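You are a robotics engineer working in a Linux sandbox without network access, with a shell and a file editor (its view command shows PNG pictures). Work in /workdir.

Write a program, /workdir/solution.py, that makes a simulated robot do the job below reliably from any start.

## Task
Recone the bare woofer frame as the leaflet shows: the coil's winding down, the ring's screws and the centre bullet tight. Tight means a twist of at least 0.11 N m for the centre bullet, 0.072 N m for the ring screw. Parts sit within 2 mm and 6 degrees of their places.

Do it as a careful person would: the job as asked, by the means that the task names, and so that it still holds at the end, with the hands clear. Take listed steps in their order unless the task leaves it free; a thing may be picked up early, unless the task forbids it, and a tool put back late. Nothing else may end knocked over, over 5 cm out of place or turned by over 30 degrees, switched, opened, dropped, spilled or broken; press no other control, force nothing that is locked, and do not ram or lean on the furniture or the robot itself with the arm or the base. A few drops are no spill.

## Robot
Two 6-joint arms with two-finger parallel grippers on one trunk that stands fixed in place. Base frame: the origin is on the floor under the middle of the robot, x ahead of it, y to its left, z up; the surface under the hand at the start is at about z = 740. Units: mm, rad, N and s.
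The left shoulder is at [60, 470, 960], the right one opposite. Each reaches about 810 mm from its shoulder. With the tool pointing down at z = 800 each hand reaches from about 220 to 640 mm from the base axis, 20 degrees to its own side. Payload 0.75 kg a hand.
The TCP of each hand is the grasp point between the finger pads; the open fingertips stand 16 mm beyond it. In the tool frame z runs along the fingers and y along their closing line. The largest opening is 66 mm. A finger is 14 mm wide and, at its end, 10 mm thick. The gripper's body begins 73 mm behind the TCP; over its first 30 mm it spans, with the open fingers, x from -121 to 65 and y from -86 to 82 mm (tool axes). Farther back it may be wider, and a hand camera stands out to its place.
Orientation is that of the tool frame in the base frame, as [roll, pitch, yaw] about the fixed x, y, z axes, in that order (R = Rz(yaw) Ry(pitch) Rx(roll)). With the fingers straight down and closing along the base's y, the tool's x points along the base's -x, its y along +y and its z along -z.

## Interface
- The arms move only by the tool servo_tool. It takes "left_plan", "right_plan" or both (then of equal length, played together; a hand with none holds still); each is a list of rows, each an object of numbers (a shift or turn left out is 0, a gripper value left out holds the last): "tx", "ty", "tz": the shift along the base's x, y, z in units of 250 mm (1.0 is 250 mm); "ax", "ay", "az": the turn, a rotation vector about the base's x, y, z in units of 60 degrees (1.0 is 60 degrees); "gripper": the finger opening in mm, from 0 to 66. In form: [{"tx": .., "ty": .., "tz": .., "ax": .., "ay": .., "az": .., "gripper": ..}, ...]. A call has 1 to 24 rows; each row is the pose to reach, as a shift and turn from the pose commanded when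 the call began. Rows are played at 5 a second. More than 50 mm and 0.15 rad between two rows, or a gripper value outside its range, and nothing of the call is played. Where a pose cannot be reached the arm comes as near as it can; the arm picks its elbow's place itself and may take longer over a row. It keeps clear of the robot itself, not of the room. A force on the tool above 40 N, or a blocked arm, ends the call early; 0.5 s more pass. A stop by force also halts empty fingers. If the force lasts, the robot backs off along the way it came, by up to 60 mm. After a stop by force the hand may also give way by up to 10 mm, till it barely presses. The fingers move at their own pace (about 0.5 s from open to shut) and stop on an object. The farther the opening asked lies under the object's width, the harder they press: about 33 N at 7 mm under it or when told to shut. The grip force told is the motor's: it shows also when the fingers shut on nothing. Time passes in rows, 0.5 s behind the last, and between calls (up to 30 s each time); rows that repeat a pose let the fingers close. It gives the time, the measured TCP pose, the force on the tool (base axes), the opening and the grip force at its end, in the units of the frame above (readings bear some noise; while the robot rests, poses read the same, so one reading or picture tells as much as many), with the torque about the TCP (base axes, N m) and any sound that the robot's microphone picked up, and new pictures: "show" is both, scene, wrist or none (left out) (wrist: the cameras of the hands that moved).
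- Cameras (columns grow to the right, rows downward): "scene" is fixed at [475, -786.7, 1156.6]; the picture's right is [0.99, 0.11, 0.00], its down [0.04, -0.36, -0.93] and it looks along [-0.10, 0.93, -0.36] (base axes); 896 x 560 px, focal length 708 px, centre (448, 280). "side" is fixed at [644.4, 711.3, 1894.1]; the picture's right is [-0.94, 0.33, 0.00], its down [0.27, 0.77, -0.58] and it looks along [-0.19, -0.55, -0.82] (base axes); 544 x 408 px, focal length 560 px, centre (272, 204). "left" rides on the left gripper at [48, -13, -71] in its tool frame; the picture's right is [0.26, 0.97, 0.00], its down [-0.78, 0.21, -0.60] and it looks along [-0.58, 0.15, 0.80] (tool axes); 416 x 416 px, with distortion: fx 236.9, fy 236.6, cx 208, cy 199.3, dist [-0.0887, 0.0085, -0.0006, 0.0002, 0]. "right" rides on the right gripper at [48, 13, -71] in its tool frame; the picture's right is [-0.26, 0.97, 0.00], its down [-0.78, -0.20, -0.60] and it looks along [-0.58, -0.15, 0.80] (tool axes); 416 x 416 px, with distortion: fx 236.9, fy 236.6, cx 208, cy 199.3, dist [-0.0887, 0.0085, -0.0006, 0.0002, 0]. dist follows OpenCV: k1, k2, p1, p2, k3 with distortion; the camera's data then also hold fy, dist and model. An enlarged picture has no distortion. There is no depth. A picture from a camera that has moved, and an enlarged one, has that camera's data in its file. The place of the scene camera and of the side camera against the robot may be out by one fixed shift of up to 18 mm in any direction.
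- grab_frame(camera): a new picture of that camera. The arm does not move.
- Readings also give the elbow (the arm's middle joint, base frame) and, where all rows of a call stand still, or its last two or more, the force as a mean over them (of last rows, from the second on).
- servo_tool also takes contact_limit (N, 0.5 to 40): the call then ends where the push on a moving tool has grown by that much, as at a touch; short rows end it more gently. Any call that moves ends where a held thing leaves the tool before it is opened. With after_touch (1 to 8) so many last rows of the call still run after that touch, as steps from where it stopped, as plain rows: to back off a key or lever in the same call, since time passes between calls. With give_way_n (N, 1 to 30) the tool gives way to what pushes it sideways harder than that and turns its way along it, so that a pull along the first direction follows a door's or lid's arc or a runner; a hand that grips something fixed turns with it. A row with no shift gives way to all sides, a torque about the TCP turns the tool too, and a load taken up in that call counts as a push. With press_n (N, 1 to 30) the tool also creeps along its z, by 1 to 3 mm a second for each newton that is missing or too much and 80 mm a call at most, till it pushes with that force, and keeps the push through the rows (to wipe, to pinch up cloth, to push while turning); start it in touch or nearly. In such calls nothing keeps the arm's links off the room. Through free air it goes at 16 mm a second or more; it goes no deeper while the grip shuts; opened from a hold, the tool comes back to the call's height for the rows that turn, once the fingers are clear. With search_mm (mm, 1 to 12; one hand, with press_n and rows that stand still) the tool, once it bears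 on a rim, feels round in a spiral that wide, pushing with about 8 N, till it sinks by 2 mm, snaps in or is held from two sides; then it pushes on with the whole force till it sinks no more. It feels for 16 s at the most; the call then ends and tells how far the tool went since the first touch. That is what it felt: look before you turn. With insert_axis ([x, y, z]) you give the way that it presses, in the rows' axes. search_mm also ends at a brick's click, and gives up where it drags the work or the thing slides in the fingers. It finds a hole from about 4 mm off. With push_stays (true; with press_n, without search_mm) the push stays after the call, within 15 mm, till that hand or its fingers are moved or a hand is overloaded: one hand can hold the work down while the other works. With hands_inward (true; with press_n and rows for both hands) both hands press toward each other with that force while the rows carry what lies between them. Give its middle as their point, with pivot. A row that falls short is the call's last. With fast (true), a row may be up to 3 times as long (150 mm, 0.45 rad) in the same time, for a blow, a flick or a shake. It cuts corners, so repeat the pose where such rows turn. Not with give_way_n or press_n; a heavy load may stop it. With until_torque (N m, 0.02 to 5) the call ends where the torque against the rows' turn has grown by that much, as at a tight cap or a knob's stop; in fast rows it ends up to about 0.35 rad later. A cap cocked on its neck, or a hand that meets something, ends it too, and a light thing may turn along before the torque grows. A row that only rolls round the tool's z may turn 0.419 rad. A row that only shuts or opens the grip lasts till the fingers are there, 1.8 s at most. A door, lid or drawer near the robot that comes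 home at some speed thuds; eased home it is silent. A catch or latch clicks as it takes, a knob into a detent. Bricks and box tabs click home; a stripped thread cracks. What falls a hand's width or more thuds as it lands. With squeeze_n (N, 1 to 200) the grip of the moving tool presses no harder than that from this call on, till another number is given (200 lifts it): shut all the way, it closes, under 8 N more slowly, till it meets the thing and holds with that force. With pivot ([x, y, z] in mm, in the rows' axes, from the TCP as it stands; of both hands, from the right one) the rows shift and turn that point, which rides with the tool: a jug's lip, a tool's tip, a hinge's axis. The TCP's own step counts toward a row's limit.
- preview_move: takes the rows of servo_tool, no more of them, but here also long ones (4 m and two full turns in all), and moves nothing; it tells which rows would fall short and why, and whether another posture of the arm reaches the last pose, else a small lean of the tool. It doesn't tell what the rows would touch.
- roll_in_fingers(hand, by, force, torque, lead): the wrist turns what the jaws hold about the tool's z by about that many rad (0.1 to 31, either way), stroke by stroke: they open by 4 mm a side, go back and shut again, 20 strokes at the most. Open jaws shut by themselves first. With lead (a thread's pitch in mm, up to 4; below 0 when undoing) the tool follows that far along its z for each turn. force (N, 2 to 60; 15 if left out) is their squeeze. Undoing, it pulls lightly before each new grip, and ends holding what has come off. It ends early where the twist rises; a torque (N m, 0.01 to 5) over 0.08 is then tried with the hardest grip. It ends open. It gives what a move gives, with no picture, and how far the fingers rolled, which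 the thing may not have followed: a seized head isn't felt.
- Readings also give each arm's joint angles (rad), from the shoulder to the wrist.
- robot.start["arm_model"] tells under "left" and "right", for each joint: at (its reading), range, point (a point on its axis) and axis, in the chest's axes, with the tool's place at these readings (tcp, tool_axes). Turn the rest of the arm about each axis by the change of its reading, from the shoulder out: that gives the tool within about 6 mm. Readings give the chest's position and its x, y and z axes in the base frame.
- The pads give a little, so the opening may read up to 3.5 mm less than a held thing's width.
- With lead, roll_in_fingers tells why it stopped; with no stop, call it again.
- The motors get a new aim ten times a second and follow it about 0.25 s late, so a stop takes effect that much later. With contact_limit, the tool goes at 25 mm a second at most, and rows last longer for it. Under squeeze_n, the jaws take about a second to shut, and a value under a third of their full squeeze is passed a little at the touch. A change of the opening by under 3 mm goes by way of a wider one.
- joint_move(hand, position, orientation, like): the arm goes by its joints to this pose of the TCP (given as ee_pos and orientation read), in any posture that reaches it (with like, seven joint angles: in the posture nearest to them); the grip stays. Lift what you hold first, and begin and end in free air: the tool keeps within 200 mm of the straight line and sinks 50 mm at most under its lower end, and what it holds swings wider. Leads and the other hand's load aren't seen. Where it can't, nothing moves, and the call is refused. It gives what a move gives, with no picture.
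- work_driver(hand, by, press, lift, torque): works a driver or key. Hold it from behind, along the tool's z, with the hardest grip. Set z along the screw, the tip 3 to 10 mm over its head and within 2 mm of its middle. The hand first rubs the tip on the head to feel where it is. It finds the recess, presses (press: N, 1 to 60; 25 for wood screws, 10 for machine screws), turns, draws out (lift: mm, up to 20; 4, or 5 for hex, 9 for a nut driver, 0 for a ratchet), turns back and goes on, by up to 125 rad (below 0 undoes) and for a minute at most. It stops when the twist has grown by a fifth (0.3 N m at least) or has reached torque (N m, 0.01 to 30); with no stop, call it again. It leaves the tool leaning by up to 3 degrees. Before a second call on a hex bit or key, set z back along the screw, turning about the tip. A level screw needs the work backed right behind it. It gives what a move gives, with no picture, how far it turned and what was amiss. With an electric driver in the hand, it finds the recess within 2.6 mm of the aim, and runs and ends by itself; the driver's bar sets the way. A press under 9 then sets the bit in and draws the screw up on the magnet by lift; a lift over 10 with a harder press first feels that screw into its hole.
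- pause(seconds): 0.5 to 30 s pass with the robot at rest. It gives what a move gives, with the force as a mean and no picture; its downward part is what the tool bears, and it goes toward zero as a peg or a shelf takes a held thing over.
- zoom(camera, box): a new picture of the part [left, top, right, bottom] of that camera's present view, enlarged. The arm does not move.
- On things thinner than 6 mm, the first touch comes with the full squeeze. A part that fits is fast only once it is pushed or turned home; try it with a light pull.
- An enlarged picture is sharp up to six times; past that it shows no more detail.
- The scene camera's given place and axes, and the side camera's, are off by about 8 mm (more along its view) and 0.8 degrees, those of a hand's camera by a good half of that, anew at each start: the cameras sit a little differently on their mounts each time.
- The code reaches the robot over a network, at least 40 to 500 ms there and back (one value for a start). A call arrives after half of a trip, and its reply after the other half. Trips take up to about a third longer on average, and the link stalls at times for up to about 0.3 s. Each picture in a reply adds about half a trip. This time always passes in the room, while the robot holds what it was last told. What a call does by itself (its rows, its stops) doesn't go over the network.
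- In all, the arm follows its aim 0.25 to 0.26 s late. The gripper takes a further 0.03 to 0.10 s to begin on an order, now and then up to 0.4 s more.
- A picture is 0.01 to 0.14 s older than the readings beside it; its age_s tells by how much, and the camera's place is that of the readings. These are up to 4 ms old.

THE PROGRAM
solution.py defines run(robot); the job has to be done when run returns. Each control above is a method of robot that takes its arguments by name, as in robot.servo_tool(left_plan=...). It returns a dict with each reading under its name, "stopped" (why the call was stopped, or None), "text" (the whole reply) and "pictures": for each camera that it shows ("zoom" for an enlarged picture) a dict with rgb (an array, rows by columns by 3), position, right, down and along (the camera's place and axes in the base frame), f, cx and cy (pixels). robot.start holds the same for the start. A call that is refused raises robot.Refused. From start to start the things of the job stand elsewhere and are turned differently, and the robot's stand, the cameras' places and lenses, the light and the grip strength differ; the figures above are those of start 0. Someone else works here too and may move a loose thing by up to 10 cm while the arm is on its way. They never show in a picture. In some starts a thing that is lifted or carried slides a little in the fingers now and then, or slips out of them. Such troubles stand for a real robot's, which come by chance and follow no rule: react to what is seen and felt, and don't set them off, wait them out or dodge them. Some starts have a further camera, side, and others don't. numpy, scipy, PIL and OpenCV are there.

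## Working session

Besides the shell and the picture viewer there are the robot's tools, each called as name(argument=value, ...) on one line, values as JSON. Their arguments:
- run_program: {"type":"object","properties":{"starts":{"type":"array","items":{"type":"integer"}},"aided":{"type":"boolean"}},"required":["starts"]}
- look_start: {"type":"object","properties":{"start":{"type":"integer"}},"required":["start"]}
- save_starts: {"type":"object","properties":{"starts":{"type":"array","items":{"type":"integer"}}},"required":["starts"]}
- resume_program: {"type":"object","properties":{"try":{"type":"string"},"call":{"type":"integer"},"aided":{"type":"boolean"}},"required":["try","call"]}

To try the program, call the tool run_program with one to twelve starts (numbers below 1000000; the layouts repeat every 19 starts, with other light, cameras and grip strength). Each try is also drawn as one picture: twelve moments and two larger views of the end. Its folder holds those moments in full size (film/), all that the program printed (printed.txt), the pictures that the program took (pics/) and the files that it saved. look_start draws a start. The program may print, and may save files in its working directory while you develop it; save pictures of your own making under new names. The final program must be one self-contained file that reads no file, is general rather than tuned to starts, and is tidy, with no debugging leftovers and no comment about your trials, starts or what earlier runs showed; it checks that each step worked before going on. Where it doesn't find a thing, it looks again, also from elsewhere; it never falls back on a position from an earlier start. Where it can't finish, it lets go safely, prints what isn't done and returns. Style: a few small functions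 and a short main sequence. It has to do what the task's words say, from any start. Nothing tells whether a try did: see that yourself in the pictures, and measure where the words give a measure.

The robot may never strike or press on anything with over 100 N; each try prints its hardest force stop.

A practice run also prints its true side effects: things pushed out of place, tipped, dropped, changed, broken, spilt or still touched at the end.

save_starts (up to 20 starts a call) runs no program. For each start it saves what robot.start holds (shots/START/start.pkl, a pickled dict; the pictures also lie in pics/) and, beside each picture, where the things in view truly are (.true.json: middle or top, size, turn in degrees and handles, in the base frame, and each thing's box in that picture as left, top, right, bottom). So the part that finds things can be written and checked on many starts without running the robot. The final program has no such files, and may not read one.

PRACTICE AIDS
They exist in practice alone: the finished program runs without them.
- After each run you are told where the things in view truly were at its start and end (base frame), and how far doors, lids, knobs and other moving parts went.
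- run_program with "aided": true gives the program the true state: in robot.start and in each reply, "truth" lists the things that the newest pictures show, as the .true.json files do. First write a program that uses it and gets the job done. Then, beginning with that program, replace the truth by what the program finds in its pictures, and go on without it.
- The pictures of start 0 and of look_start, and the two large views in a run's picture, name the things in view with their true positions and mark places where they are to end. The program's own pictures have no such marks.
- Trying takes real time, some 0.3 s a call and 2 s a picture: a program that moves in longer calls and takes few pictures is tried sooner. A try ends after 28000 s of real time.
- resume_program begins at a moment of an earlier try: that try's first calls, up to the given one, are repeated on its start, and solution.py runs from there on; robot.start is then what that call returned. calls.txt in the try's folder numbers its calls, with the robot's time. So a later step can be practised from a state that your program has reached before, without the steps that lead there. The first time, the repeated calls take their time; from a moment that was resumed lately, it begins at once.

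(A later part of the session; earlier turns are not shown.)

```bash
cd /workdir && cat src/i_handling.py
```

```text
# ---------------------------------------------------------------- handling

HOPS = [(0, 0), (1.3, 0), (-1.3, 0), (0, 1.3), (0, -1.3), (1.7, 1.7), (-1.7, -1.7), (1.7, -1.7), (-1.7, 1.7)]


def gauge_grip(arm, *others):
    """Measures how the held part sits in the fingers. With another arm's camera helping, a long slide shows too."""
    shape = arm.load.shape
    near, far = (Part(shape, arm.tool() @ arm.load.at) for _ in range(2))
    views = [eyed(viewer, near, 12 if others else 6) for viewer in (arm, *others)]
    spread = {RING: [2, 0.6, 1.5, 0.03, 0.06, 0.03], SCREW: [1, 0.6, 0, 0.02, 0.06, 0]}.get(shape, [2, 0.6, 1.5, 0.01, 0.06, 0])
    spread = np.diag(np.multiply(spread, 1 if others or shape is not RING else [1, 1, 0, 0, 0, 1])) @ np.kron(np.eye(2), arm.load.at[:3, :3])
    share = refit(near, views, spread, (2, 1, 0.5) if shape is SCREW else (4, 2, 1, 0.5))
    slid = others and share < 0.6 and refit(far, views, 3 * spread, (14, 9, 6, 4, 2, 1, 0.5)) > share + 0.1
    arm.load.at = inv(arm.tool()) @ (far if slid else near).at


def pick(arm, room, part, grip):
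    shape = part.shape
    spread = np.array([3, 3, 12 * shape.leans, shape.leans / 5, shape.leans / 5, 0.03 * bool(shape.holes)])
    arm.grip(shape.width + 14)
    travel(arm, room, standoff(part.at @ grip))
    views = [eyed(arm, part, 10)]
    if not refit(part, views, spread, (6, 4, 2, 1, 0.5)):
        raise Trouble(f"the {shape.name} is not where it was")
    arm.move(shifted(part.at @ grip, 16 * UP), pace=15)
    if not refit(part, [eyed(arm, part)], spread / 2, least=0.3):
        raise Trouble(f"the {shape.name} is no longer under the hand")
    arm.glide(part.at @ grip, 1.2)
    arm.grip(0, squeeze_n=20)
    arm.grip(0, squeeze_n=200 if shape in (RING, SCREW) else 20)
    if abs(arm.opening - shape.width + 1) > 3:
        raise Trouble(f"the fingers missed the {shape.name}")
    room.parts.remove(part)
    held = inv(arm.tool()) @ part.at
    arm.load = Part(shape, shifted(held, [0, -placed(held @ grip, TIP)[1], 0]))
    arm.move(shifted(arm.tool(), 30 * UP), pace=10)
    gauge_grip(arm)


def lower(arm, goal, till=-3):
    """Lowers the hand till something bears it, or it is only so high over a pose; returns how high it is."""
    heights = [gap(goal, arm.tool())[2]]
    friction = 2900 / norm(placed(goal, [0, 0, -HAND])[:2] - arm.shoulder[:2])
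    while heights[-1] > till and len(heights) < 30:
        arm.correct(goal, 2.5, gain=0.3)
        heights.append(gap(goal, arm.tool())[2])
        if len(heights) > 2 and heights[-3] - heights[-1] < 1.5 and arm.force[2] > friction + 3:
            break
    return heights[-1]


def insert(arm, room, place):
    """Sets the held part on its seat in the woofer, feeling round for the way in if it catches."""
    shape, woofer = arm.load.shape, room.woofer
    place = inv(woofer.at) @ easiest(arm, room, Part(shape, woofer.at @ place), inv(arm.load.at), room.posts([woofer]))[1]

    def over(height, hop=(0, 0)):
        return shifted(woofer.at @ place, [*hop, height - shape.seat]) @ inv(arm.load.at)

    for hop in HOPS:
        travel(arm, room, lifted(arm, over(100), 0))
        watch_woofer(arm, room)
        gauge_grip(arm, *[room.other(arm)] * (shape is not SCREW))
        arm.follow(arm.line(lifted(arm, over(100), 0)) + arm.line(over(shape.entry + 14, hop), 15, lifted(arm, over(100), 0)))
        gauge_grip(arm)
        arm.glide(over(shape.entry + 2, hop), 0.4)
        if lower(arm, over(shape.seat, hop), shape.drop) < max(shape.drop, 0) + 2.5:
            return
        arm.move(shifted(arm.tool(), (shape.entry - shape.seat + 6) * UP), pace=10)
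    raise Trouble(f"the {shape.name} does not go down to its seat")


def let_go(arm):
    arm.load = None
    arm.relax()
    arm.grip(min(arm.opening + 12, 66))
    arm.move(standoff(arm.tool()), pace=12)


def put_back(arm, room, part):
    """Sets the held part down where it was picked up."""
    travel(arm, room, shifted(part.at, 25 * UP) @ inv(arm.load.at))
    lower(arm, part.at @ inv(arm.load.at))
    room.parts.append(part)


def check_seated(arm, room, shape, place):
    """Looks whether a part that was let go sits in its place."""
    if shape is RING:
        room.woofer.shape = RINGED_FRAME
    refit(room.woofer, [eyed(arm, room.woofer)], [2, 2, 0, 0, 0, 0.02])
    part = Part(shape, room.woofer.at @ place, shape.sunk)
    seen = refit(part, [eyed(viewer, part) for viewer in room.arms], [2, 2, 3, 0.04, 0.04, 0.02 * (shape is RING)], least=0.3)
    miss = gap(room.woofer.at @ place, part.at)
    if not seen or norm(miss[:2]) > 2 or abs(miss[2]) > 2 or norm(miss[3:]) > 6 * DEGREE:
        raise Trouble(f"the {shape.name} does not sit in its place")


def fit_part(room, shape, places):
    """Brings a part of this shape to one of the places in the woofer, and returns which."""
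    parts = [part for part in room.parts if part.shape is shape]
    if not parts:
        raise Trouble(f"the {shape.name} is not to be seen")
    arm, part, grip, which = plan(room, parts, places)
    try:
        pick(arm, room, part, grip)
        insert(arm, room, places[which])
    except Trouble:
        if arm.load:
            put_back(arm, room, part)
        raise
    finally:
        let_go(arm)
    check_seated(arm, room, shape, places[which])
    room.wanted.remove(shape)
    return which


# ---------------------------------------------------------------- tightening

ROLLS = np.arange(-2.7, 2.71, 0.3)


def stances(room, shape, place):
    """Ways to turn a part: their cost, the arm, the tool's pose in the woofer at the start of a stroke, and the stroke's angle."""
    spot, posts = np.r_[place[:2, 3], shape.turn_height], room.posts([room.woofer])
    for arm in room.arms:
        for tilt in np.radians([0, 3, 6, 9, 12, 16]):
            rotation = hand_down(heading(placed(room.woofer.at, spot) - arm.shoulder), tilt)
            tool = pose(placed(room.woofer.at, spot) - rotation @ [0, 0, 16 + 10 * tilt], rotation)
            if arm.awkwardness(tool) < np.inf:
                rolled = [tool @ pose(rotation=about_z(angle)) for angle in ROLLS]
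                clear = [room.crowding(hand_points(arm, there, shape.width + 10), posts) < 0.2 for there in rolled]
                for first, last in combinations(range(len(ROLLS)), 2):
                    sweep, aside = ROLLS[last] - ROLLS[first], abs(ROLLS[last] + ROLLS[first])
                    if sweep < 3.7 and all(clear[first:last + 1]):
                        yield arm.awkwardness(tool) + 3 * tilt + 1 / sweep + aside / 100, arm, inv(room.woofer.at) @ rolled[first], sweep


def roll(arm, angle, opening, pace=0.4, **options):
    """Opens or shuts the fingers and turns the hand about them; returns how far it turned."""
    count, start = int(abs(angle) / pace) + 1, arm.q[5]
    steps = [np.r_[0, 0, 0, arm.command[:3, 2] * angle * i / count] for i in range(count + 1)]
    arm.play(steps[:1] + steps[:23], gripper=opening, **options)
    return arm.q[5] - start


def take_stance(room, shape, place):
    """Brings the open fingers down round a threaded part; returns the arm, its pose and the angle of its strokes."""
    _, arm, tool, sweep = min(stances(room, shape, place), key=lambda option: option[0], default=[None] * 4)
    if not arm:
        raise Trouble(f"no arm can turn the {shape.name}")
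    arm.grip(shape.width + 16)
    travel(arm, room, lifted(arm, shifted(room.woofer.at @ tool, 45 * UP), 0))
    arm.order(forward(arm.q), arm.angles)
    watch_woofer(arm, room)
    tool = room.woofer.at @ tool
    arm.move(shifted(tool, 3 * UP), pace=12)
    arm.hover(shifted(tool, UP))
    arm.grip(shape.width + 6)
    if shape is SCREW:
        arm.hover(shifted(tool, -2.6 * UP))
        tool = shifted(tool, np.clip(gap(tool, arm.tool())[2] + 1.4, -1, 1) * UP)
    return arm, tool, sweep


def stroke(arm, shape, tool, sweep, pace):
    """Grips and turns till the part holds against its twist. Returns the angle turned, whether it held and where its axis is."""
    arm.hover(tool)
    arm.grip(0, squeeze_n=200)
    if abs(arm.opening - shape.width + 1) > 3:
        raise Trouble(f"the fingers missed the {shape.name}")
    command, first = arm.command, arm.tool()
    turned, held = roll(arm, sweep, 0, pace, until_torque=shape.torque), bool(arm.reply["stopped"])
    middle = (placed(first, [0, 0, 16]) + placed(arm.tool(), [0, 0, 16])) / 2
    if held:  # the stop has turned it back a little
        arm.order(command @ pose(rotation=about_z(turned)), arm.angles)
        roll(arm, min(shape.cinch, max(sweep - turned, 0.1)), 0)
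    return turned, held, middle


def run_down(arm, shape, tool, sweep):
    """Turns a part down its thread, stroke by stroke, till it holds against its twist twice running."""
    angle, held_before = arm.q[5], False
    for _ in range(int(60 / sweep) + 3):
        turned, held, middle = stroke(arm, shape, tool, sweep, shape.pace if held_before else 0.4)
        if held and held_before and turned < 1:
            return
        tool, held_before = shifted(tool, (middle - placed(tool, [0, 0, 16])) * [0.7, 0.7, 0]), held
        roll(arm, angle - arm.q[5], shape.width + 6)
    raise Trouble(f"the {shape.name} does not get tight")


def tighten(room, shape, place):
    arm, tool, sweep = take_stance(room, shape, place)
    try:
        run_down(arm, shape, tool, sweep)
    finally:
        let_go(arm)
    check_seated(arm, room, shape, shifted(place, (shape.home - shape.seat) * UP))
```

```bash
cd /workdir && cat dev/common.py dev/e19.py dev/trace.py dev/aid.py dev/rec.py dev/lib.py dev/mock.py dev/sk.py dev/q34.py dev/q35.py dev/sh2.py
```

```text
# full job; on a slip, close views of the lost part. Some layouts: forced drops + close views
def close_views(room,t,why,count=4):
    R=G['R']; c=np.array(t['centre'],float); sh=NAMES[t['name']]; rad={SCREW:28,BULLET:65,COIL:45}.get(sh,sh.radius+25)
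    c0=c+np.r_[CHANCE.uniform(-4,4,2),0]
    for arm in (room.arms[int(c[1]<0)],room.arms[int(c[1]>=0)]):
        O=viewpoints(arm,room,c0,(120+rad/2,160+rad/2))
        if len(O)>5: break
    calls=[]
    for tool in unlike(O,count,lambda T:np.r_[3*(T@arm.eye())[:3,2],.2*arm.joints(T)[5]]):
        travel(arm,room,tool); calls.append(look(arm,c0,rad).call)
    say('CLOSE',why,sh.name,short(t),t['size'],arm.name,len(O),calls); TAGS.append((f'close {sh.name}',calls,(c0,t)))
def all_truth(R):
    T={}
    for cam in('scene','left','right'):
        for n,ts in truth_now(R,cam).items():
            for t in ts:
                if all(norm(np.array(t['centre'])-u['centre'])>1.5 for u in T.get(n,[])): T.setdefault(n,[]).append(t)
    return T
def state(room,why):
    T=all_truth(G['R']); say('STATE',why,[n+' '+short(t) for n in T for t in T[n] if t['centre'][2]>769 or t['tilt']>20]); return T
_cs=check_seated
def check_seated(arm,room,shape,place):
    try: _cs(arm,room,shape,place)
    except Trouble as t: say('IGNORED',t)
    T=truth_now(G['R'],arm.name); say('   ST seated',[short(t) for t in T.get(shape.name,[])+T.get('frame',[]) if t['centre'][2]>769])
_fp=fit_part
def fit_part(room,shape,places):
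    try: return _fp(room,shape,places)
    except Trouble as t:
        say('TROUBLE',t)
        if 'slipped' in str(t):
            T=state(room,'slip')
            for u in T.get(shape.name,[]):
                if all(norm(p.middle()-u['centre'])>12 for p in room.parts if p.shape is shape) and (shape is not SCREW or u['tilt']>10): close_views(room,u,'slip')
        raise
def drops(room):
    R=G['R']
    for u in all_truth(R).get('screw',[]):
        if u['tilt']>10:
            close_views(room,u,'leaning'); room.parts=[p for p in room.parts if p.shape is not SCREW or norm(p.middle()-u['centre'])>20]
    u=[u for u in all_truth(R)['screw'] if u['tilt']<5][0]; close_views(room,u,'upright')
    for shape,tilt in((SCREW,0),(SCREW,.3),(SCREW,0),(BULLET,.3),(COIL,.5),(SPIDER,.2),(CONE,.2)):
        try:
            arm,part,grip,_=plan(room,[p for p in room.parts if p.shape is shape],[pose(INSERTS[0]*(shape is SCREW)+shape.seat*UP)])
            pick(arm,room,part,grip)
            arm.move(nudged(arm.tool(),np.r_[0,0,0,tilt*arm.tool()[:3,1]])); arm.load=None; arm.grip(66); R.pause(seconds=2); let_go(arm)
            T=all_truth(R).get(shape.name,[])
            if T: close_views(room,min(T,key=lambda u:norm(part.middle()-u['centre'])),'drop')
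        except Trouble as t: say('TROUBLE',t)
    survey(room); state(room,'end')
# ring + two screws with torque scans; electric driver as a reference; forced drops with close views
def near_state(room,arm,why):
    T=truth_now(G['R'],room.other(arm).name); c=arm.tool()[:3,3]; F=T.get('frame',[None])[0]
    S=[t for t in T.get('screw',[])+T.get('bullet',[]) if norm((t['centre']-c)[:2])<14 and t['centre'][2]>790]
    say('   ST',why,[short(t) for t in S+[F] if t],[(t['yaw']-F['yaw'])%360 for t in S if F])
_stroke=stroke
def stroke(arm,*a):
    r=_stroke(arm,*a); near_state(G['room'],arm,f'turned {r[0]:.2f} held {r[1]}'); return r
_gg=gauge_grip
def gauge_grip(arm,*o):
    was=arm.load.at; _gg(arm,*o)
    if arm.load.shape is SCREW: arm.load.at=was
_rd=run_down
def run_down(arm,shape,tool,sweep):
    angle=arm.q[5]; near_state(G['room'],arm,'start')
    try: _rd(arm,shape,tool,sweep)
    except Trouble as t: say('TROUBLE',t)
    if shape is not SCREW or G.get('scanned'): return
    G['scanned']=1; keep=shape.torque,shape.cinch; tool=shifted(tool,gap(tool,arm.tool())[:3]*[1,1,0])
    try:
        for dz in(0,.9,-.7):
            for T in(.04,.06,.08,.11):
                shape.torque=T; shape.cinch=.8; roll(arm,angle-arm.q[5],shape.width+6); say('SCAN',dz,T)
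                t,held,mid=stroke(arm,shape,shifted(tool,dz*UP),min(sweep,2.4),.4); tool=shifted(tool,(mid-placed(tool,[0,0,16]))*[.7,.7,0])
                if not held: break
    except Trouble as t: say('TROUBLE',t)
    shape.torque,shape.cinch=keep
def raw_truth(R):
    T=[]
    for cam in('scene','left'): T+=R.grab_frame(camera=cam).get('truth',[])
    return T
def drive(room,places):
    R=G['R']; arm=room.arms[1]; T=raw_truth(R); get=lambda n:[t for t in T if t['name']==n]
    off=room.woofer.middle()-get('bare woofer frame')[0]['centre']; off[2]=0
    c=np.array(get('electric cross screwdriver')[0]['centre'])+off; tool=pose([c[0]+3,c[1],918],hand_down(0))
    arm.grip(66); keep=room.fixtures; travel(arm,room,shifted(tool,85*UP)); arm.move(shifted(tool,12*UP),pace=12); arm.glide(tool,1.); arm.grip(0,squeeze_n=200); arm.grip(0)
    arm.move(shifted(arm.tool(),100*UP),pace=10); say('DRIVER up',arm.tool()[:3,3],arm.force)
    for place in places:
        spot=placed(room.woofer.at,place[:3,3]); goal=pose([spot[0]+3,spot[1],1012],hand_down(0)); arm.move(goal,pace=15)
        for i in range(3):
            T=raw_truth(R); S=min(get('ring screw'),key=lambda t:norm(t['centre']-spot)); tip=get('electric cross screwdriver shaft')[0]
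            d=np.array(S['centre'])+[0,0,9+(10,7,5)[i]]-tip['pivot']; say('DRIVER aim',short(S),tip['pivot'],tip['axis'],d,get('bare woofer frame')[0]['yaw']); goal=shifted(arm.tool(),d); arm.hover(goal)
        try: r=arm.note(R.work_driver(hand='right',by=60,press=12,lift=4,torque=1.0))
        except R.Refused as e: say('REFUSED',e)
        T=raw_truth(R); S=min(get('ring screw'),key=lambda t:norm(t['centre']-spot)); F=get('bare woofer frame')[0]; say('DRIVER done',short(S),short(F),(S['yaw']-F['yaw'])%360)
        arm.move(shifted(arm.tool(),20*UP),pace=10)
def job(R):
    T=[t for t in R.start['truth'] if t['name']=='bare woofer frame'][0]['centre']; L=pickle.load(open('/workdir/dev/layouts.pkl','rb'))
    k=min(range(19),key=lambda k:norm(np.array([t for t in L[k] if t['name']=='bare woofer frame'][0]['centre'])-T)); say('layout',k)
    room=Room(R)
    try:
        persist(room,prepare)
        if k in(3,14,9): return drops(room)
        if k==10:
            mount(room,COIL); mount(room,BULLET)
        mount(room,RING)
        places=sorted([pose(spot+SCREW.seat*UP) for spot in INSERTS],key=lambda p:norm(placed(room.woofer.at,p[:3,3])-room.arms[1].shoulder))
        if k in(12,8,6):
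            mount(room,SCREW,[INSERTS[np.argmin(norm(INSERTS[:,:2]-places[1][:2,3],axis=1))]])
            persist(room,fit_part,SCREW,places[:1]); drive(room,places[:2])
        else:
            far=sorted(INSERTS,key=lambda s:-min(norm(placed(room.woofer.at,s)-a.shoulder) for a in room.arms))
            mount(room,SCREW,far[:1]); mount(room,SCREW,far[2:3])
            if k!=10: persist(room,fit_part,SCREW,[pose(far[1]+SCREW.seat*UP)])
    except Trouble as t: say('STOP',t)
    state(room,'end')
def run(robot): recorded(robot,job)
def true_of(R,shape):
    return [t for t in R.last.get('truth',[]) if NAMES.get(t['name']) is shape or (shape is RINGED_FRAME and NAMES.get(t['name']) is FRAME)]
def short(t): return f"{t['centre']} y{t['yaw']:.0f} t{t['tilt']}"
def truth_now(R,camera='scene'):
    T={}
    for t in R.grab_frame(camera=camera).get('truth',[]):
        if t['name'] in NAMES: T.setdefault(NAMES[t['name']].name,[]).append(t)
    return T
_refit=refit
def refit(part,views,spread,reaches=(4,2,1,.5),least=.4):
    was=part.at; q=_refit(part,views,spread,reaches,least); g=gap(was,part.at); who=sys._getframe(1).f_code.co_name
    if who=='settle': who=sys._getframe(2).f_code.co_name+'/s'
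    if least>.1 and not who.startswith('sight'):
        T=true_of(views[0].arm.robot,part.shape) if not who.startswith('find') else []
        t=min(T,key=lambda t:norm(t['centre']-part.middle())) if T else None
        say('  fit',who,part.shape.name,[v.call for v in views][-2:],g[:3],np.degrees(g[3:]).round(1),round(q,2),'at',part.middle().round(1),*(['true',short(t)] if t else []))
        if not who.startswith('find'):
            for v in views: TAGS.append((f'{who} {part.shape.name}{"+" if part.shape is RINGED_FRAME else ""} {q:.2f}',v.call,part.at))
    return q
_vi=View.__init__
def _init(s,arm,*a,**k): _vi(s,arm,*a,**k); s.call=len(arm.robot.log)-1
View.__init__=_init
_c=Arm.correct
def _correct(a,goal,sink,*p,**k):
    r=_c(a,goal,sink,*p,**k); g=gap(goal,a.tool()); say('      c',sys._getframe(1).f_code.co_name[0],len(a.robot.log)-1,g[:3],round(np.degrees(norm(g[3:])),1),a.force); return r
Arm.correct=_correct
_n=Arm.note
def _note(a,r):
    _n(a,r); x=[l for l in r.get('text','').split('\n') if not l.startswith(('left_','right_','clock','chest','left joints','right joints','stops so','truth'))]
    if x and hasattr(a,'mount'): say('    !!',len(a.robot.log)-1,[l[:150] for l in x])
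    return r
Arm.note=_note
_g=Arm.grip
def _grip(a,o,**k):
    r=_g(a,o,**k)
    if o==0: say('    grip',len(a.robot.log)-1,a.opening,r[a.name+'_finger_force'])
    return r
Arm.grip=_grip
def traced(name,show):
    f=globals()[name]
    def g(*a,**k):
        R=G['R']; say('>',name,len(R.log),'t',R.last['clock'],'w',round(time.time()-G['t0']),'cpu',round(time.process_time()),*[x.name for x in a if isinstance(x,(Shape,Arm))])
        try: r=f(*a,**k)
        except Trouble as t: say('< TROUBLE',name,t); raise
        if show: say('<',name,show(r,*a))
        return r
    globals()[name]=g
traced('plan',lambda r,*a:f"{r[0].name} {r[1].middle().round()} tilt {np.degrees(np.arccos(-r[2][2,2])):.0f} span {r[0].span(r[1].at@r[2]):.0f} place {r[3]}")
traced('lower',lambda r,*a:round(r,2))
traced('survey',lambda r,room:[(p.shape.name,p.middle().round().tolist()) for p in room.parts]+[np.round(room.fixtures[:1]).tolist(),room.leaflet[1].min()])
traced('calibrate',lambda r,room,*a:[np.round([np.median(abs(e.misses(room.woofer.at,a.error))) for e in a.sightings],1).tolist() for a in room.arms])
traced('take_stance',lambda r,*a:f"{r[0].name} z {placed(r[1],[0,0,16])[2]:.1f} sweep {r[2]:.1f} span {r[0].span(r[0].tool()):.0f} tilt {np.degrees(np.arccos(min(1,-r[0].tool()[2,2]))):.0f}")
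for _name in('pick','insert','tighten','check_seated','put_back','find_frame'): traced(_name,None)
_roll=roll
def roll(arm,angle,opening,*p,**k):
    r=_roll(arm,angle,opening,*p,**k)
    say('    roll',len(arm.robot.log)-1,round(angle,2),round(r,3),k,'tw %.2f'%arm.twist,'STOP'*bool(arm.reply['stopped']),placed(arm.tool(),[0,0,16]),arm.force,arm.opening); return r
_ri=Room.__init__
def _rinit(s,r): G['room']=s; _ri(s,r)
Room.__init__=_rinit
def recorded(robot,job):
    R=G['R']=Rec(robot); G['t0']=time.time()
    try: job(R)
    finally: say('END t',R.last['clock'],'w',round(time.time()-G['t0'])); finish(R,G['room'])
_h=Arm.hover
def _hover(a,goal,*p,**k):
    m=gap(goal,a.tool())[:3]; n=len(a.robot.log); _h(a,goal,*p,**k); g=gap(goal,a.tool()); say('      h',n,len(a.robot.log)-n,m,'->',g[:3],round(np.degrees(norm(g[3:])),1),(a.lag*1000).round()[:5])
Arm.hover=_hover
NAMES={'bare woofer frame':FRAME,'voice coil':COIL,'spider ring':SPIDER,'paper cone':CONE,'clamp ring':RING,'ring screw':SCREW,'centre bullet':BULLET}
def true_things(T):
    parts=[];fixtures=[];frame=None;leaflet=([0],[900])
    for t in T:
        c=np.array(t['centre'],float)
        if t['name'] in NAMES:
            sh=NAMES[t['name']]; p=Part(sh,pose(c-[0,0,sh.height/2],about_z(np.radians(t['yaw']+(45 if sh is FRAME else 0))))); p.tilt=t.get('tilt',0)
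            if sh is FRAME: frame=p
            else: parts.append(p)
        if t['name']=='electric cross screwdriver':
            x,y=c[:2]; y-=44; fixtures=[(x, y + 44, 32, 967), (x, y - 43, 20, 938)] + [(x, y + along, 38, 798) for along in np.linspace(-70, 70, 5)]
        if t['name']=='leaflet':
            d=level(np.radians(t['yaw'])); n=level(np.radians(t['yaw']-90)); e=[c+n*t['size'][1]/2+s*210*d for s in(1,-1)]
            leaflet=([e[0][1]-41,e[0][1]-40,e[1][1]+40,e[1][1]+41],[900,e[0][0],e[1][0],900])
    return frame,parts,fixtures,leaflet
import pickle, time, sys, os
np.set_printoptions(precision=2,suppress=True,linewidth=200)
class Rec:
    def __init__(s,robot):
        s.r=robot; s.log=[('start',{},s.strip(robot.start))]; s.start=robot.start; s.Refused=robot.Refused; s.last=dict(robot.start)
    def strip(s,r):
        d=dict(r)
        if 'pictures' in d: d['pictures']={c:dict({k:v for k,v in p.items() if k!='rgb'},**({'jpg':cv2.imencode('.jpg',p['rgb'][...,::-1],[cv2.IMWRITE_JPEG_QUALITY,94,cv2.IMWRITE_JPEG_SAMPLING_FACTOR,cv2.IMWRITE_JPEG_SAMPLING_FACTOR_444])[1].tobytes()} if c=='zoom' else {})) for c,p in d['pictures'].items()}
        return d
    def __getattr__(s,n):
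        def f(**k):
            t=time.time(); r=getattr(s.r,n)(**k); s.log.append((n,k,dict(s.strip(r),wall=(t,time.time(),time.process_time())))); s.last.update(r); return r
        return f
OUT=open('out.txt','w',buffering=1); TAGS=[]; G={}
def say(*a): OUT.write(' '.join(str(x) for x in a)+'\n')
def finish(R,room):
    pickle.dump(R.log,open('log.pkl','wb')); pickle.dump(TAGS,open('tags.pkl','wb'))
    pickle.dump(([a.error for a in room.arms],room.woofer.at if room.woofer else None),open('cal.pkl','wb'))
# offline use of the library
import sys,pickle,glob,json; sys.path.insert(0,'/workdir/dev'); sys.path.insert(0,'/workdir')
for f in sorted(glob.glob('/workdir/src/[a-y]_*.py'))+['/workdir/dev/aid.py']: exec(compile(open(f).read(),f,'exec'))
from load import load
from mont import mont
np.set_printoptions(precision=2,suppress=True,linewidth=200)
SH={s.name:s for s in(FRAME,COIL,SPIDER,CONE,RING,SCREW,BULLET)}; SH['frame+']=RINGED_FRAME
class Fake:
    def __init__(s,log):
        s.start=dict(log[0][2]); s.start['pictures']={c:dict(p,rgb=np.zeros((416,416,3),np.uint8)) for c,p in s.start['pictures'].items()}
    def zoom(s,**k): return {'pictures':{'zoom':s.next}}
def truth(log,name): return [t for t in log[0][2]['truth'] if name in t['name']]
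def draw(v,shape=None,at=None,k=2,edges=True):
    im=cv2.resize(v.rgb,None,fx=k,fy=k,interpolation=cv2.INTER_CUBIC); m=cv2.resize(np.isnan(v.colours[...,0]).astype(np.uint8),None,fx=k,fy=k)
    cv2.drawContours(im,cv2.findContours(m,0,1)[0],-1,(255,0,255),1)
    if shape is not None:
        P,_,_=shape.outline((inv(at)@v.camera())[:3,3])
        for u in v.pixels(placed(at,P)): cv2.circle(im,tuple(np.round((u+.5)*k-.5).astype(int).tolist()),1,(0,255,255),-1)
        if edges:
            for u in Edges(v,Part(shape,at),at,.5).found: cv2.circle(im,tuple(np.round((u+.5)*k-.5).astype(int).tolist()),1,(255,0,0),-1)
    return im
class Views(dict):
    def __missing__(s,c):
        p=s.P[c]; p['rgb']=cv2.imdecode(np.frombuffer(p['jpg'],np.uint8),1)[...,::-1].copy(); s.R.next=p; a=s.arms[p['cam']]; a.note(p['read']); v=View(a,[0]*4); v.call=c; v.opening=a.opening; v.read=p['read']; s[c]=v; return v
from PIL import Image
def session(run):
    run=run if '/' in run else '/workdir/runs/'+run
    log,P=load(run); R=Fake(log); arms={n:Arm(R,n) for n in('left','right')}; err,F=pickle.load(open(run+'/cal.pkl','rb'))
    arms['left'].error,arms['right'].error=err
    V=Views(); V.R=R; V.arms=arms; V.P={p['call']:p for p in P if p['cam'] in arms and 'dist' not in p}
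    try: tags=pickle.load(open(run+'/tags.pkl','rb'))
    except Exception: tags=[]
    return log,arms,F,V,tags
# kinematic dry run of the whole program with vision replaced by the truth
import sys,pickle,glob,time
for f in sorted(glob.glob('/workdir/src/*.py'))+['/workdir/dev/aid.py']: exec(compile(open(f).read(),f,'exec'))
np.set_printoptions(precision=2,suppress=True,linewidth=200)
LAY=pickle.load(open('/workdir/dev/layouts.pkl','rb'))
class Mock:
    Refused=KeyError
    def __init__(s,k):
        s.start=pickle.load(open(f'/workdir/shots/{k}/start.pkl','rb')); s.r=dict(s.start); s.clock=0; s.calls=0; s.worst=(0,''); s.span=0; s.turned=0; s.q={}
        s.T={n:pose(s.r[n+'_ee_pos'],Rotation.from_euler('xyz',s.r[n+'_orientation']).as_matrix()) for n in('left','right')}
        for n in s.T: s.r[n+'_wrist_force']=[0,0,0]; s.r[n+'_moment']=np.zeros(3)
        s.frame,s.parts,s.fix,s.leaf=true_things(LAY[k])
    def out(s,stopped=None):
        for a in ROOM.arms:
            n=a.name; qc=backward(shifted(s.T[n],-a.shoulder)); q=s.q[n]=np.clip(s.q.get(n,qc),qc-LEAD_UP,qc+LEAD_DOWN); T=shifted(forward(q),a.shoulder)
            w=np.linalg.solve(jacobian(q).T,np.r_[-(qc-q)[:5]/JOINT_GIVE[:5],0]); s.r[n+'_wrist_force']=w[:3]*1000; s.r[n+'_moment']=w[3:]+np.cross(HAND*T[:3,2],w[:3])
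            s.r[n+'_ee_pos']=T[:3,3].copy(); s.r[n+'_orientation']=Rotation.from_matrix(T[:3,:3]).as_euler('xyz')
        s.calls+=1; return dict(s.r,stopped=stopped)
    def joint_move(s,**k): s.T[k['hand']]=pose(k['position'],Rotation.from_euler('xyz',k['orientation']).as_matrix()); return s.out()
    def servo_tool(s,**k):
        n='left' if 'left_plan' in k else 'right'; rows=k[n+'_plan']; assert 0<len(rows)<=24; T0=P=s.T[n]; s.clock+=.2*len(rows)+.8; a=[a for a in ROOM.arms if a.name==n][0]
        if 'until_torque' in k and s.turned>39: return s.out('torque')
        for r in rows:
            T=nudged(T0,np.array([r[x] for x in('tx','ty','tz','ax','ay','az')])*ROW_UNITS); g=gap(P,T)
            pure=norm(np.cross(g[3:],P[:3,2]))<1e-3 and norm(g[:3])<1e-6
            assert norm(g[:3])<=50 and norm(g[3:])<=(.419 if pure else .15),(g,sys._getframe(2).f_code.co_name); P=T
            if 'until_torque' in k: s.turned+=norm(g[3:])
            if 'gripper' in r: s.r[n+'_gripper_width']=r['gripper'] or WIDTH[0]-.7
            s.span=max(s.span,a.span(T)); qc=backward(shifted(T,-a.shoulder)); s.q[n]=np.clip(s.q.get(n,qc),qc-LEAD_UP,qc+LEAD_DOWN)
            if r is rows[-1] or len(rows)>3:
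                posts=np.array(s.fix+[p.post() for p in s.parts if p is not CUR[0] and p.at is not None]+([s.frame.post()] if norm(T[:2,3]-s.frame.at[:2,3])>110 or T[2,3]>880 else []))
                pts=hand_points(a,T,s.r[n+'_gripper_width']); keep=ROOM.leaflet; ROOM.leaflet=s.leaf
                c=ROOM.crowding(pts,posts,10); ROOM.leaflet=keep
                if c>s.worst[0]: s.worst=(round(c,2),CUR[0] and CUR[0].shape.name,[f.f_code.co_name for f in(sys._getframe(3),sys._getframe(4))],T[:3,3].round())
        s.T[n]=P; return s.out()
class View:
    def __init__(s,arm,box): s.arm=arm; arm.robot.clock+=.5
    def blank(s,p): pass
def refit(part,*a,**k): return 1.
settle=refit
SIGHTS=[]
def sight(arm,room): SIGHTS.append(arm.name[0])
def adjust(*a): pass
_cal=calibrate
def calibrate(room,n,d):
    try: _cal(room,n,d)
    except Trouble as t: assert 'agree' in str(t),t
def find(shape,views,count=1,**k): return [Part(FRAME,R.frame.at)] if shape is FRAME else [p for p in R.parts if p.shape is shape][:count]
def find_drivers(v): return R.fix
def find_leaflet(v): return R.leaf
WIDTH=[0];CUR=[None]
_room=Room.__init__
def _ri(s,r):
    global ROOM; ROOM=s; _room(s,r)
Room.__init__=_ri
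_plan=plan
def plan(room,parts,places):
    arm,part,grip,w=_plan(room,parts,places); WIDTH[0]=part.shape.width; CUR[0]=part; R.turned=0
    c=easiest(arm,room,part,grip,room.posts([part]))[0]; c2=easiest(arm,room,Part(part.shape,room.woofer.at@places[w]),grip,room.posts(parts+[room.woofer]))[0]
    O.append(f"{part.shape.name[:3]} {arm.name[0]} t{np.degrees(np.arccos(-grip[2,2])):.0f} {c:.1f}+{c2:.1f}"); return arm,part,grip,w
_pick=pick
def pick(arm,room,part,grip): _pick(arm,room,part,grip); R.parts.remove(part)
_ts=take_stance
def take_stance(room,shape,place):
    arm,tool,sweep=_ts(room,shape,place); O[-1]+=f" [{arm.name[0]} {sweep:.1f} t{np.degrees(np.arccos(min(1,-arm.tool()[2,2]))):.0f} s{arm.span(arm.tool()):.0f}]"; return arm,tool,sweep
for k in map(int,sys.argv[1:]):
    R=Mock(k); O=[]; SIGHTS.clear(); t0=time.time(); CUR[0]=None; run(R)
    print(k,' | '.join(O),'\n    sim',round(R.clock),'calls',R.calls,'sights',len(SIGHTS),'span',round(R.span),'worst',R.worst,'cpu',round(time.time()-t0),flush=True)
import sys,re
for r in sys.argv[1:]:
    print('==',r); last=None; o=[]
    for l in open(f'/workdir/runs/{r}/out.txt'):
        l=l.strip()
        if l.startswith('roll') and 'until' in l:
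            m=re.search(r'\[ *(-?[\d.]+) +(-?[\d.]+) +(-?[\d.]+) *\] \[.*\] ([\d.]+)',l); last=(float(m[3]),float(m[4]))
        if l.startswith('ST turned'):
            m=re.match(r"ST turned (-?[\d.]+) held (\w+) \[(.*)\] \[(.*)\]",l); T=re.findall(r"\[([-\d.]+), ([-\d.]+), ([-\d.]+)\] y(-?\d+) t(\d+)",m[3])
            s=f"{float(m[1]):.1f}{'H' if m[2]=='True' else ''} z{last[0]-800:.1f} o{last[1]}"
            if len(T)>1: s+=f" s{float(T[0][2])-800:.0f} a{m[4][:-2]}"+(f" t{T[0][4]}" if T[0][4]!='0' else '')
            if T: s+=f" F{float(T[-1][0]):.0f},{float(T[-1][1]):.0f},{T[-1][3]}"
            o.append(s)
        elif l.startswith('SCAN'): o.append('<'+l[5:]+'>')
        elif l.startswith(('< take_stance','TROUBLE','< TROUBLE','DRIVER','IGNORED','STOP','ST seated','< plan','REFUSED')):
            if o: print('   ',' | '.join(o)); o=[]
            print(l[:200])
# per-call tip position in radial/tangential/z during tightening
exec(open('/workdir/dev/lib.py').read())
import re
run=sys.argv[1]; log,arms,F,V,tags=session(run); txt=open(f'/workdir/runs/{run}/out.txt').read()
starts=[int(x) for x in re.findall(r'> take_stance (\d+)',txt)]; c0=starts[int(sys.argv[2])]; ref=None
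for c in range(c0+4,c0+int(sys.argv[3])):
    n,k,r=log[c]
    if n=='grab_frame':
        T=r.get('truth',[]); print('          F',[(t['centre'],t['yaw']) for t in T if 'woofer' in t['name']]); continue
    if n=='zoom': continue
    a=arms['left' if 'left_plan' in k or k.get('hand')=='left' else 'right']; a.note(r); rows=k.get(a.name+'_plan',[{}]); last=np.array([rows[-1].get(x,0) for x in('tx','ty','tz','ax','ay','az')])*ROW_UNITS
    tip=placed(a.tool(),[0,0,16]); Rz=about_z(heading(tip-a.shoulder))
    if ref is None or len(rows)>3 and norm(last[:3])>10: ref=tip*[1,1,0]+[0,0,800]
    print(c,n[:5],len(rows),(last[:3]@Rz).round(1),last[5].round(1),'g',rows[-1].get('gripper'),'|',((tip-ref)@Rz).round(1),'lean',np.degrees(a.tool()[:3,2]@Rz)[:2].round(1),'q',(a.q*1000).round().astype(int)[:5],'lag',(a.lag*1000).round().astype(int)[:5],'F',(a.force@Rz).round().astype(int),a.opening,'STOP'*bool(r['stopped']))
exec(open('/workdir/dev/lib.py').read())
ims=[]
for run in sys.argv[2:]:
    log,arms,F,V,tags=session(run)
    for t,calls,(c0,tr) in [t for t in tags if t[0].startswith('close') and t[0].split()[1] in sys.argv[1].split(',')]:
        for c in calls:
            im=V[c].rgb.copy(); cv2.putText(im,f"{run[9:]} {c} t{tr['tilt']}",(3,24),0,.9,(255,255,0),2); ims.append(im)
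mont(ims,'v/a.png',8,210)
# sh2.py run:call[,call] ... : montage of views with their last tagged outline
exec(open('/workdir/dev/lib.py').read())
ims=[]
for item in sys.argv[1:]:
    run,calls=item.split(':'); log,arms,F,V,tags=session(run)
    for c in map(int,calls.split(',')):
        T=[t for t in tags if t[1]==c] or [('- -',c,None)]; t,_,at=T[-1]
        im=draw(V[c],SH[t.split()[1]] if at is not None else None,at,1); cv2.putText(im,f'{run[9:]} {t} {c}',(3,14),0,.5,(255,255,0)); ims.append(im)
mont(ims,'v/a.png',min(4,len(ims)),416)
```

```bash
cd /workdir && ls; ls runs | tail -40; ls runs/029_start4; df -h /workdir | tail -1
```

```text
__pycache__
build.sh
dev
mont.py
pics
runs
shots
solution.py
src
src_026
src_028
start0
v
026_start6
026_start7
026_start8
026_start9
027_start1
027_start10
027_start12
027_start14
027_start2
027_start3
027_start4
027_start5
027_start6
027_start7
027_start8
027_start9
028_start1
028_start10
028_start12
028_start14
028_start2
028_start3
028_start4
028_start5
028_start6
028_start7
028_start8
028_start9
029_start1
029_start10
029_start12
029_start14
029_start2
029_start3
029_start4
029_start5
029_start6
029_start7
029_start8
029_start9
cal.pkl
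calls.txt
film
film.png
log.pkl
out.txt
pics
printed.txt
solution.py
tags.pkl
/dev/vda        252G  2.2G   79G   3% /
```

```bash
cd /workdir && python3 dev/sk.py 029_start4 029_start2 029_start10 | cut -c1-1500
```

```text
== 029_start4
< plan right [ 445. -181.  744.] tilt 0 span 503 place 0
ST seated ['[413.0, 29.0, 809.0] y4 t0', '[413.0, 29.0, 776.0] y-86 t0']
< plan right [362. -84. 749.] tilt 16 span 436 place 0
ST seated ['[464.0, -14.0, 813.0] y18 t0', '[413.0, 30.0, 776.0] y-86 t0']
< take_stance right z 816.6 sweep 3.6 span 573 tilt 11
    3.6 z19.1 o7.5 s13 a253 t6 F413,30,-85 | 3.6 z18.7 o7.7 s12 a57 F413,30,-85 | 3.6 z15.6 o8.0 s12 a209 F413,30,-86 | 3.6 z16.4 o8.0 s11 a10 F413,30,-85 | 3.3H z20.6 o0.0 s11 a214 F414,31,-83 | 0.4H z20.1 o0.1 s11 a198 F416,30,-82 | <0 0.04> | 2.4 z17.7 o7.4 s11 a74 F416,29,-84 | <0.9 0.04>
TROUBLE the fingers missed the screw
< TROUBLE check_seated the screw does not sit in its place
IGNORED the screw does not sit in its place
ST seated ['[472.0, -10.0, 811.0] y5 t0', '[417.0, 30.0, 776.0] y-81 t0']
< plan right [474. -84. 749.] tilt 8 span 556 place 0
ST seated ['[379.0, -25.0, 813.0] y110 t0', '[474.0, -8.0, 811.0] y5 t0', '[418.0, 31.0, 776.0] y-80 t0']
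< take_stance right z 813.8 sweep 3.6 span 549 tilt 1
    3.6 z13.7 o7.9 s13 a345 F418,30,-80 | 3.6 z13.1 o8.1 s12 a141 F418,30,-80 | 3.6 z13.4 o8.0 s11 a294 F418,30,-80 | 3.6 z13.8 o8.2 s11 a90 F418,30,-80 | 3.6 z13.8 o7.8 s10 a246 F417,30,-81 | 3.6 z14.0 o8.3 s10 a44 F418,30,-81 | 3.6 z13.5 o8.1 s10 a199 F417,30,-81 | 3.6 z13.2 o8.1 s9 a352 F416,29,-80 | 3.6 z13.8 o8.0 s9 a147 F416,29,-80 | 3.6 z12.9 o8.1 s8 a304 F416,29,-81 | 3.6 z13.5 o7.9 s8 a119 F417,29,-81 | 2.7H z14.5 o7.7 s8 a118 F416,29,-81 | 0.1H z12.6 o8.0 s8 a111 F416,29,-81
ST seated ['[376.0, -25.0, 808.0] y30 t0', '[471.0, -11.0, 811.0] y4 t0', '[416.0, 29.0, 776.0] y-81 t0']
< plan left [425. 187. 749.] tilt 0 span 463 place 0
ST seated ['[458.0, 82.0, 813.0] y-90 t0', '[375.0, -26.0, 808.0] y29 t0', '[471.0, -14.0, 811.0] y3 t0', '[417.0, 28.0, 776.0] y-82 t0']
== 029_start2
< plan right [ 392. -111.  744.] tilt 24 span 384 place 0
ST seated ['[371.0, 114.0, 809.0] y-42 t0', '[371.0, 114.0, 776.0] y-177 t0']
< plan left [470. 217. 749.] tilt 0 span 482 place 0
ST seated ['[422.0, 69.0, 813.0] y28 t0', '[371.0, 114.0, 776.0] y-177 t0']
< take_stance left z 815.0 sweep 3.6 span 531 tilt 3
    3.6 z14.2 o7.7 s12 a2 F372,114,-177 | 3.6 z15.3 o8.0 s12 a158 F372,113,-177 | 3.6 z15.6 o7.8 s11 a313 F372,113,-177 | 3.6 z14.8 o7.8 s11 a104 F373,113,-177 | 3.6 z15.0 o7.7 s10 a257 F373,113,-176 | 3.6 z15.3 o8.0 s10 a51 F373,113,-176 | 3.6 z15.9 o8.0 s9 a205 F374,112,-176 | 3.6 z14.6 o7.5 s9 a2 F374,112,-176 | 3.6 z15.5 o7.6 s8 a153 F374,112,-176 | 3.6 z15.2 o7.2 s8 a324 F375,111,-176 | 3.6 z15.5 o7.3 s8 a196 F376,110,-176 | 3.1H z18.0 o0.0 s8 a206 F376,110,-176 | 3.6 z14.7 o7.2 s8 a183 F379,109,-177 | 3.6 z15.4 o7.3 s8 a183 F380,109,-177
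TROUBLE the fingers missed the screw
    <0 0.04>
TROUBLE the fingers missed the screw
< TROUBLE check_seated the screw does not sit in its place
IGNORED the screw does not sit in its place
ST seated ['[432.0, 61.0, 808.0] y7 t0', '[381.0, 107.0, 776.0] y-177 t0']
< plan left [299. -59. 749.] tilt 0 span 580 place 0
ST seated ['[427.0, 157.0, 813.0] y-125 t0', '[432.0, 61.0, 808.0] y6 t0', '[382.0, 107.0, 776.0] y-177 t0']
< take_stance left z 815.0 sweep 3.6 span 475 tilt 3
    3.6 z14.7 o7.9 s12 a202 F382,107,-177 | 3.6 z15.1 o7.9 s12 a357 F382,107,-177 | 2.8H z14.0 o7.8 s11 a150 F382,107,-178 | 3.6 z14.2 o7.7 s11 a305 F382,108,-178 | 3.6 z15.4 o7.8 s10 a104 F383,108,-179 | 3.6 z15.2 o7.7 s10 a259 F383,108,-179 | 3.6 z15.2 o7.7 s9 a54 F383,108,-179 | 3.6 z15.6 o7.6 s9 a206 F383,108,-179 | 3.6 z15.6 o7.3 s9 a10 F384,108,-180 | 3.6 z15.6 o7.3 s8 a155 F384,109,180 | 3.6 z14.7 o7.3 s8 a24 F385,109,179 | 3.6 z16.2 o7.2 s8 a24 F386,109,176 | 3.6 z15.5 o7.4 s8 a23 F386,110,177 | 3.6H z17.8 o0.0 s8 a24 F387,109,174
TROUBLE the fingers missed the screw
< TROUBLE check_seated the screw does not sit in its place
IGNORED the screw does not sit in its place
ST seated ['[440.0, 153.0, 808.0] y-161 t0', '[430.0, 57.0, 808.0] y-2 t0', '[387.0, 110.0, 776.0] y174 t0']
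< plan right [485. -62. 749.] tilt 16 span 550 place 0
< TROUBLE check_seated the screw does not sit in its place
IGNORED the screw does not sit in its place
ST seated ['[440.0, 153.0, 808.0] y-161 t0', '[430.0, 57.0, 808.0] y-2 t0', '[338.0, 57.0, 816.0] y99 t72', '[387.0, 110.0, 776.0] y174 t0']
== 029_start10
< plan left [315. 401. 760.] tilt 0 span 270 place 0
ST seated ['[377.0, 22.0, 772.0] y-19 t0', '[377.0, 22.0, 776.0] y-87 t0']
< plan left [516. 158. 777.] tilt 0 span 558 place 0
ST seated ['[378.0, 22.0, 807.0] y157 t0', '[377.0, 22.0, 776.0] y-87 t0']
< take_stance left z 817.0 sweep 3.6 span 550 tilt 1
    3.6 z15.3 o21.4 s9 a36 F377,22,-87 | 3.6 z16.2 o21.7 s7 a188 F377,23,-87 | 3.6 z16.6 o21.7 s6 a342 F377,23,-87 | 3.6 z16.5 o22.0 s5 a135 F377,23,-87 | 3.6 z16.2 o21.9 s5 a288 F377,24,-86 | 3.6 z16.7 o22.0 s4 a83 F378,23,-86 | 3.6 z17.1 o21.5 s4 a238 F377,23,-86 | 3.6H z16.1 o21.6 s3 a36 F377,23,-90 | 0.0H z14.9 o21.6 s3 a35 F375,24,-98
ST seated ['[375.0, 24.0, 803.0] y-63 t0', '[375.0, 24.0, 776.0] y-98 t0']
< plan right [ 358. -157.  744.] tilt 0 span 490 place 0
< TROUBLE insert the ring does not go down to its seat
TROUBLE the ring does not go down to its seat
< plan right [ 361. -154.  744.] tilt 0 span 372 place 0
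< TROUBLE pick the ring slipped out of the fingers
TROUBLE the ring slipped out of the fingers
< plan right [ 365. -157.  744.] tilt 0 span 371 place 0
< TROUBLE insert the ring does not go down to its seat
TROUBLE the ring does not go down to its seat
< plan right [ 366. -157.  744.] tilt 0 span 371 place 0
< TROUBLE pick the ring is no longer under the hand
TROUBLE the ring is no longer under the hand
STOP the ring is no longer under the hand
```

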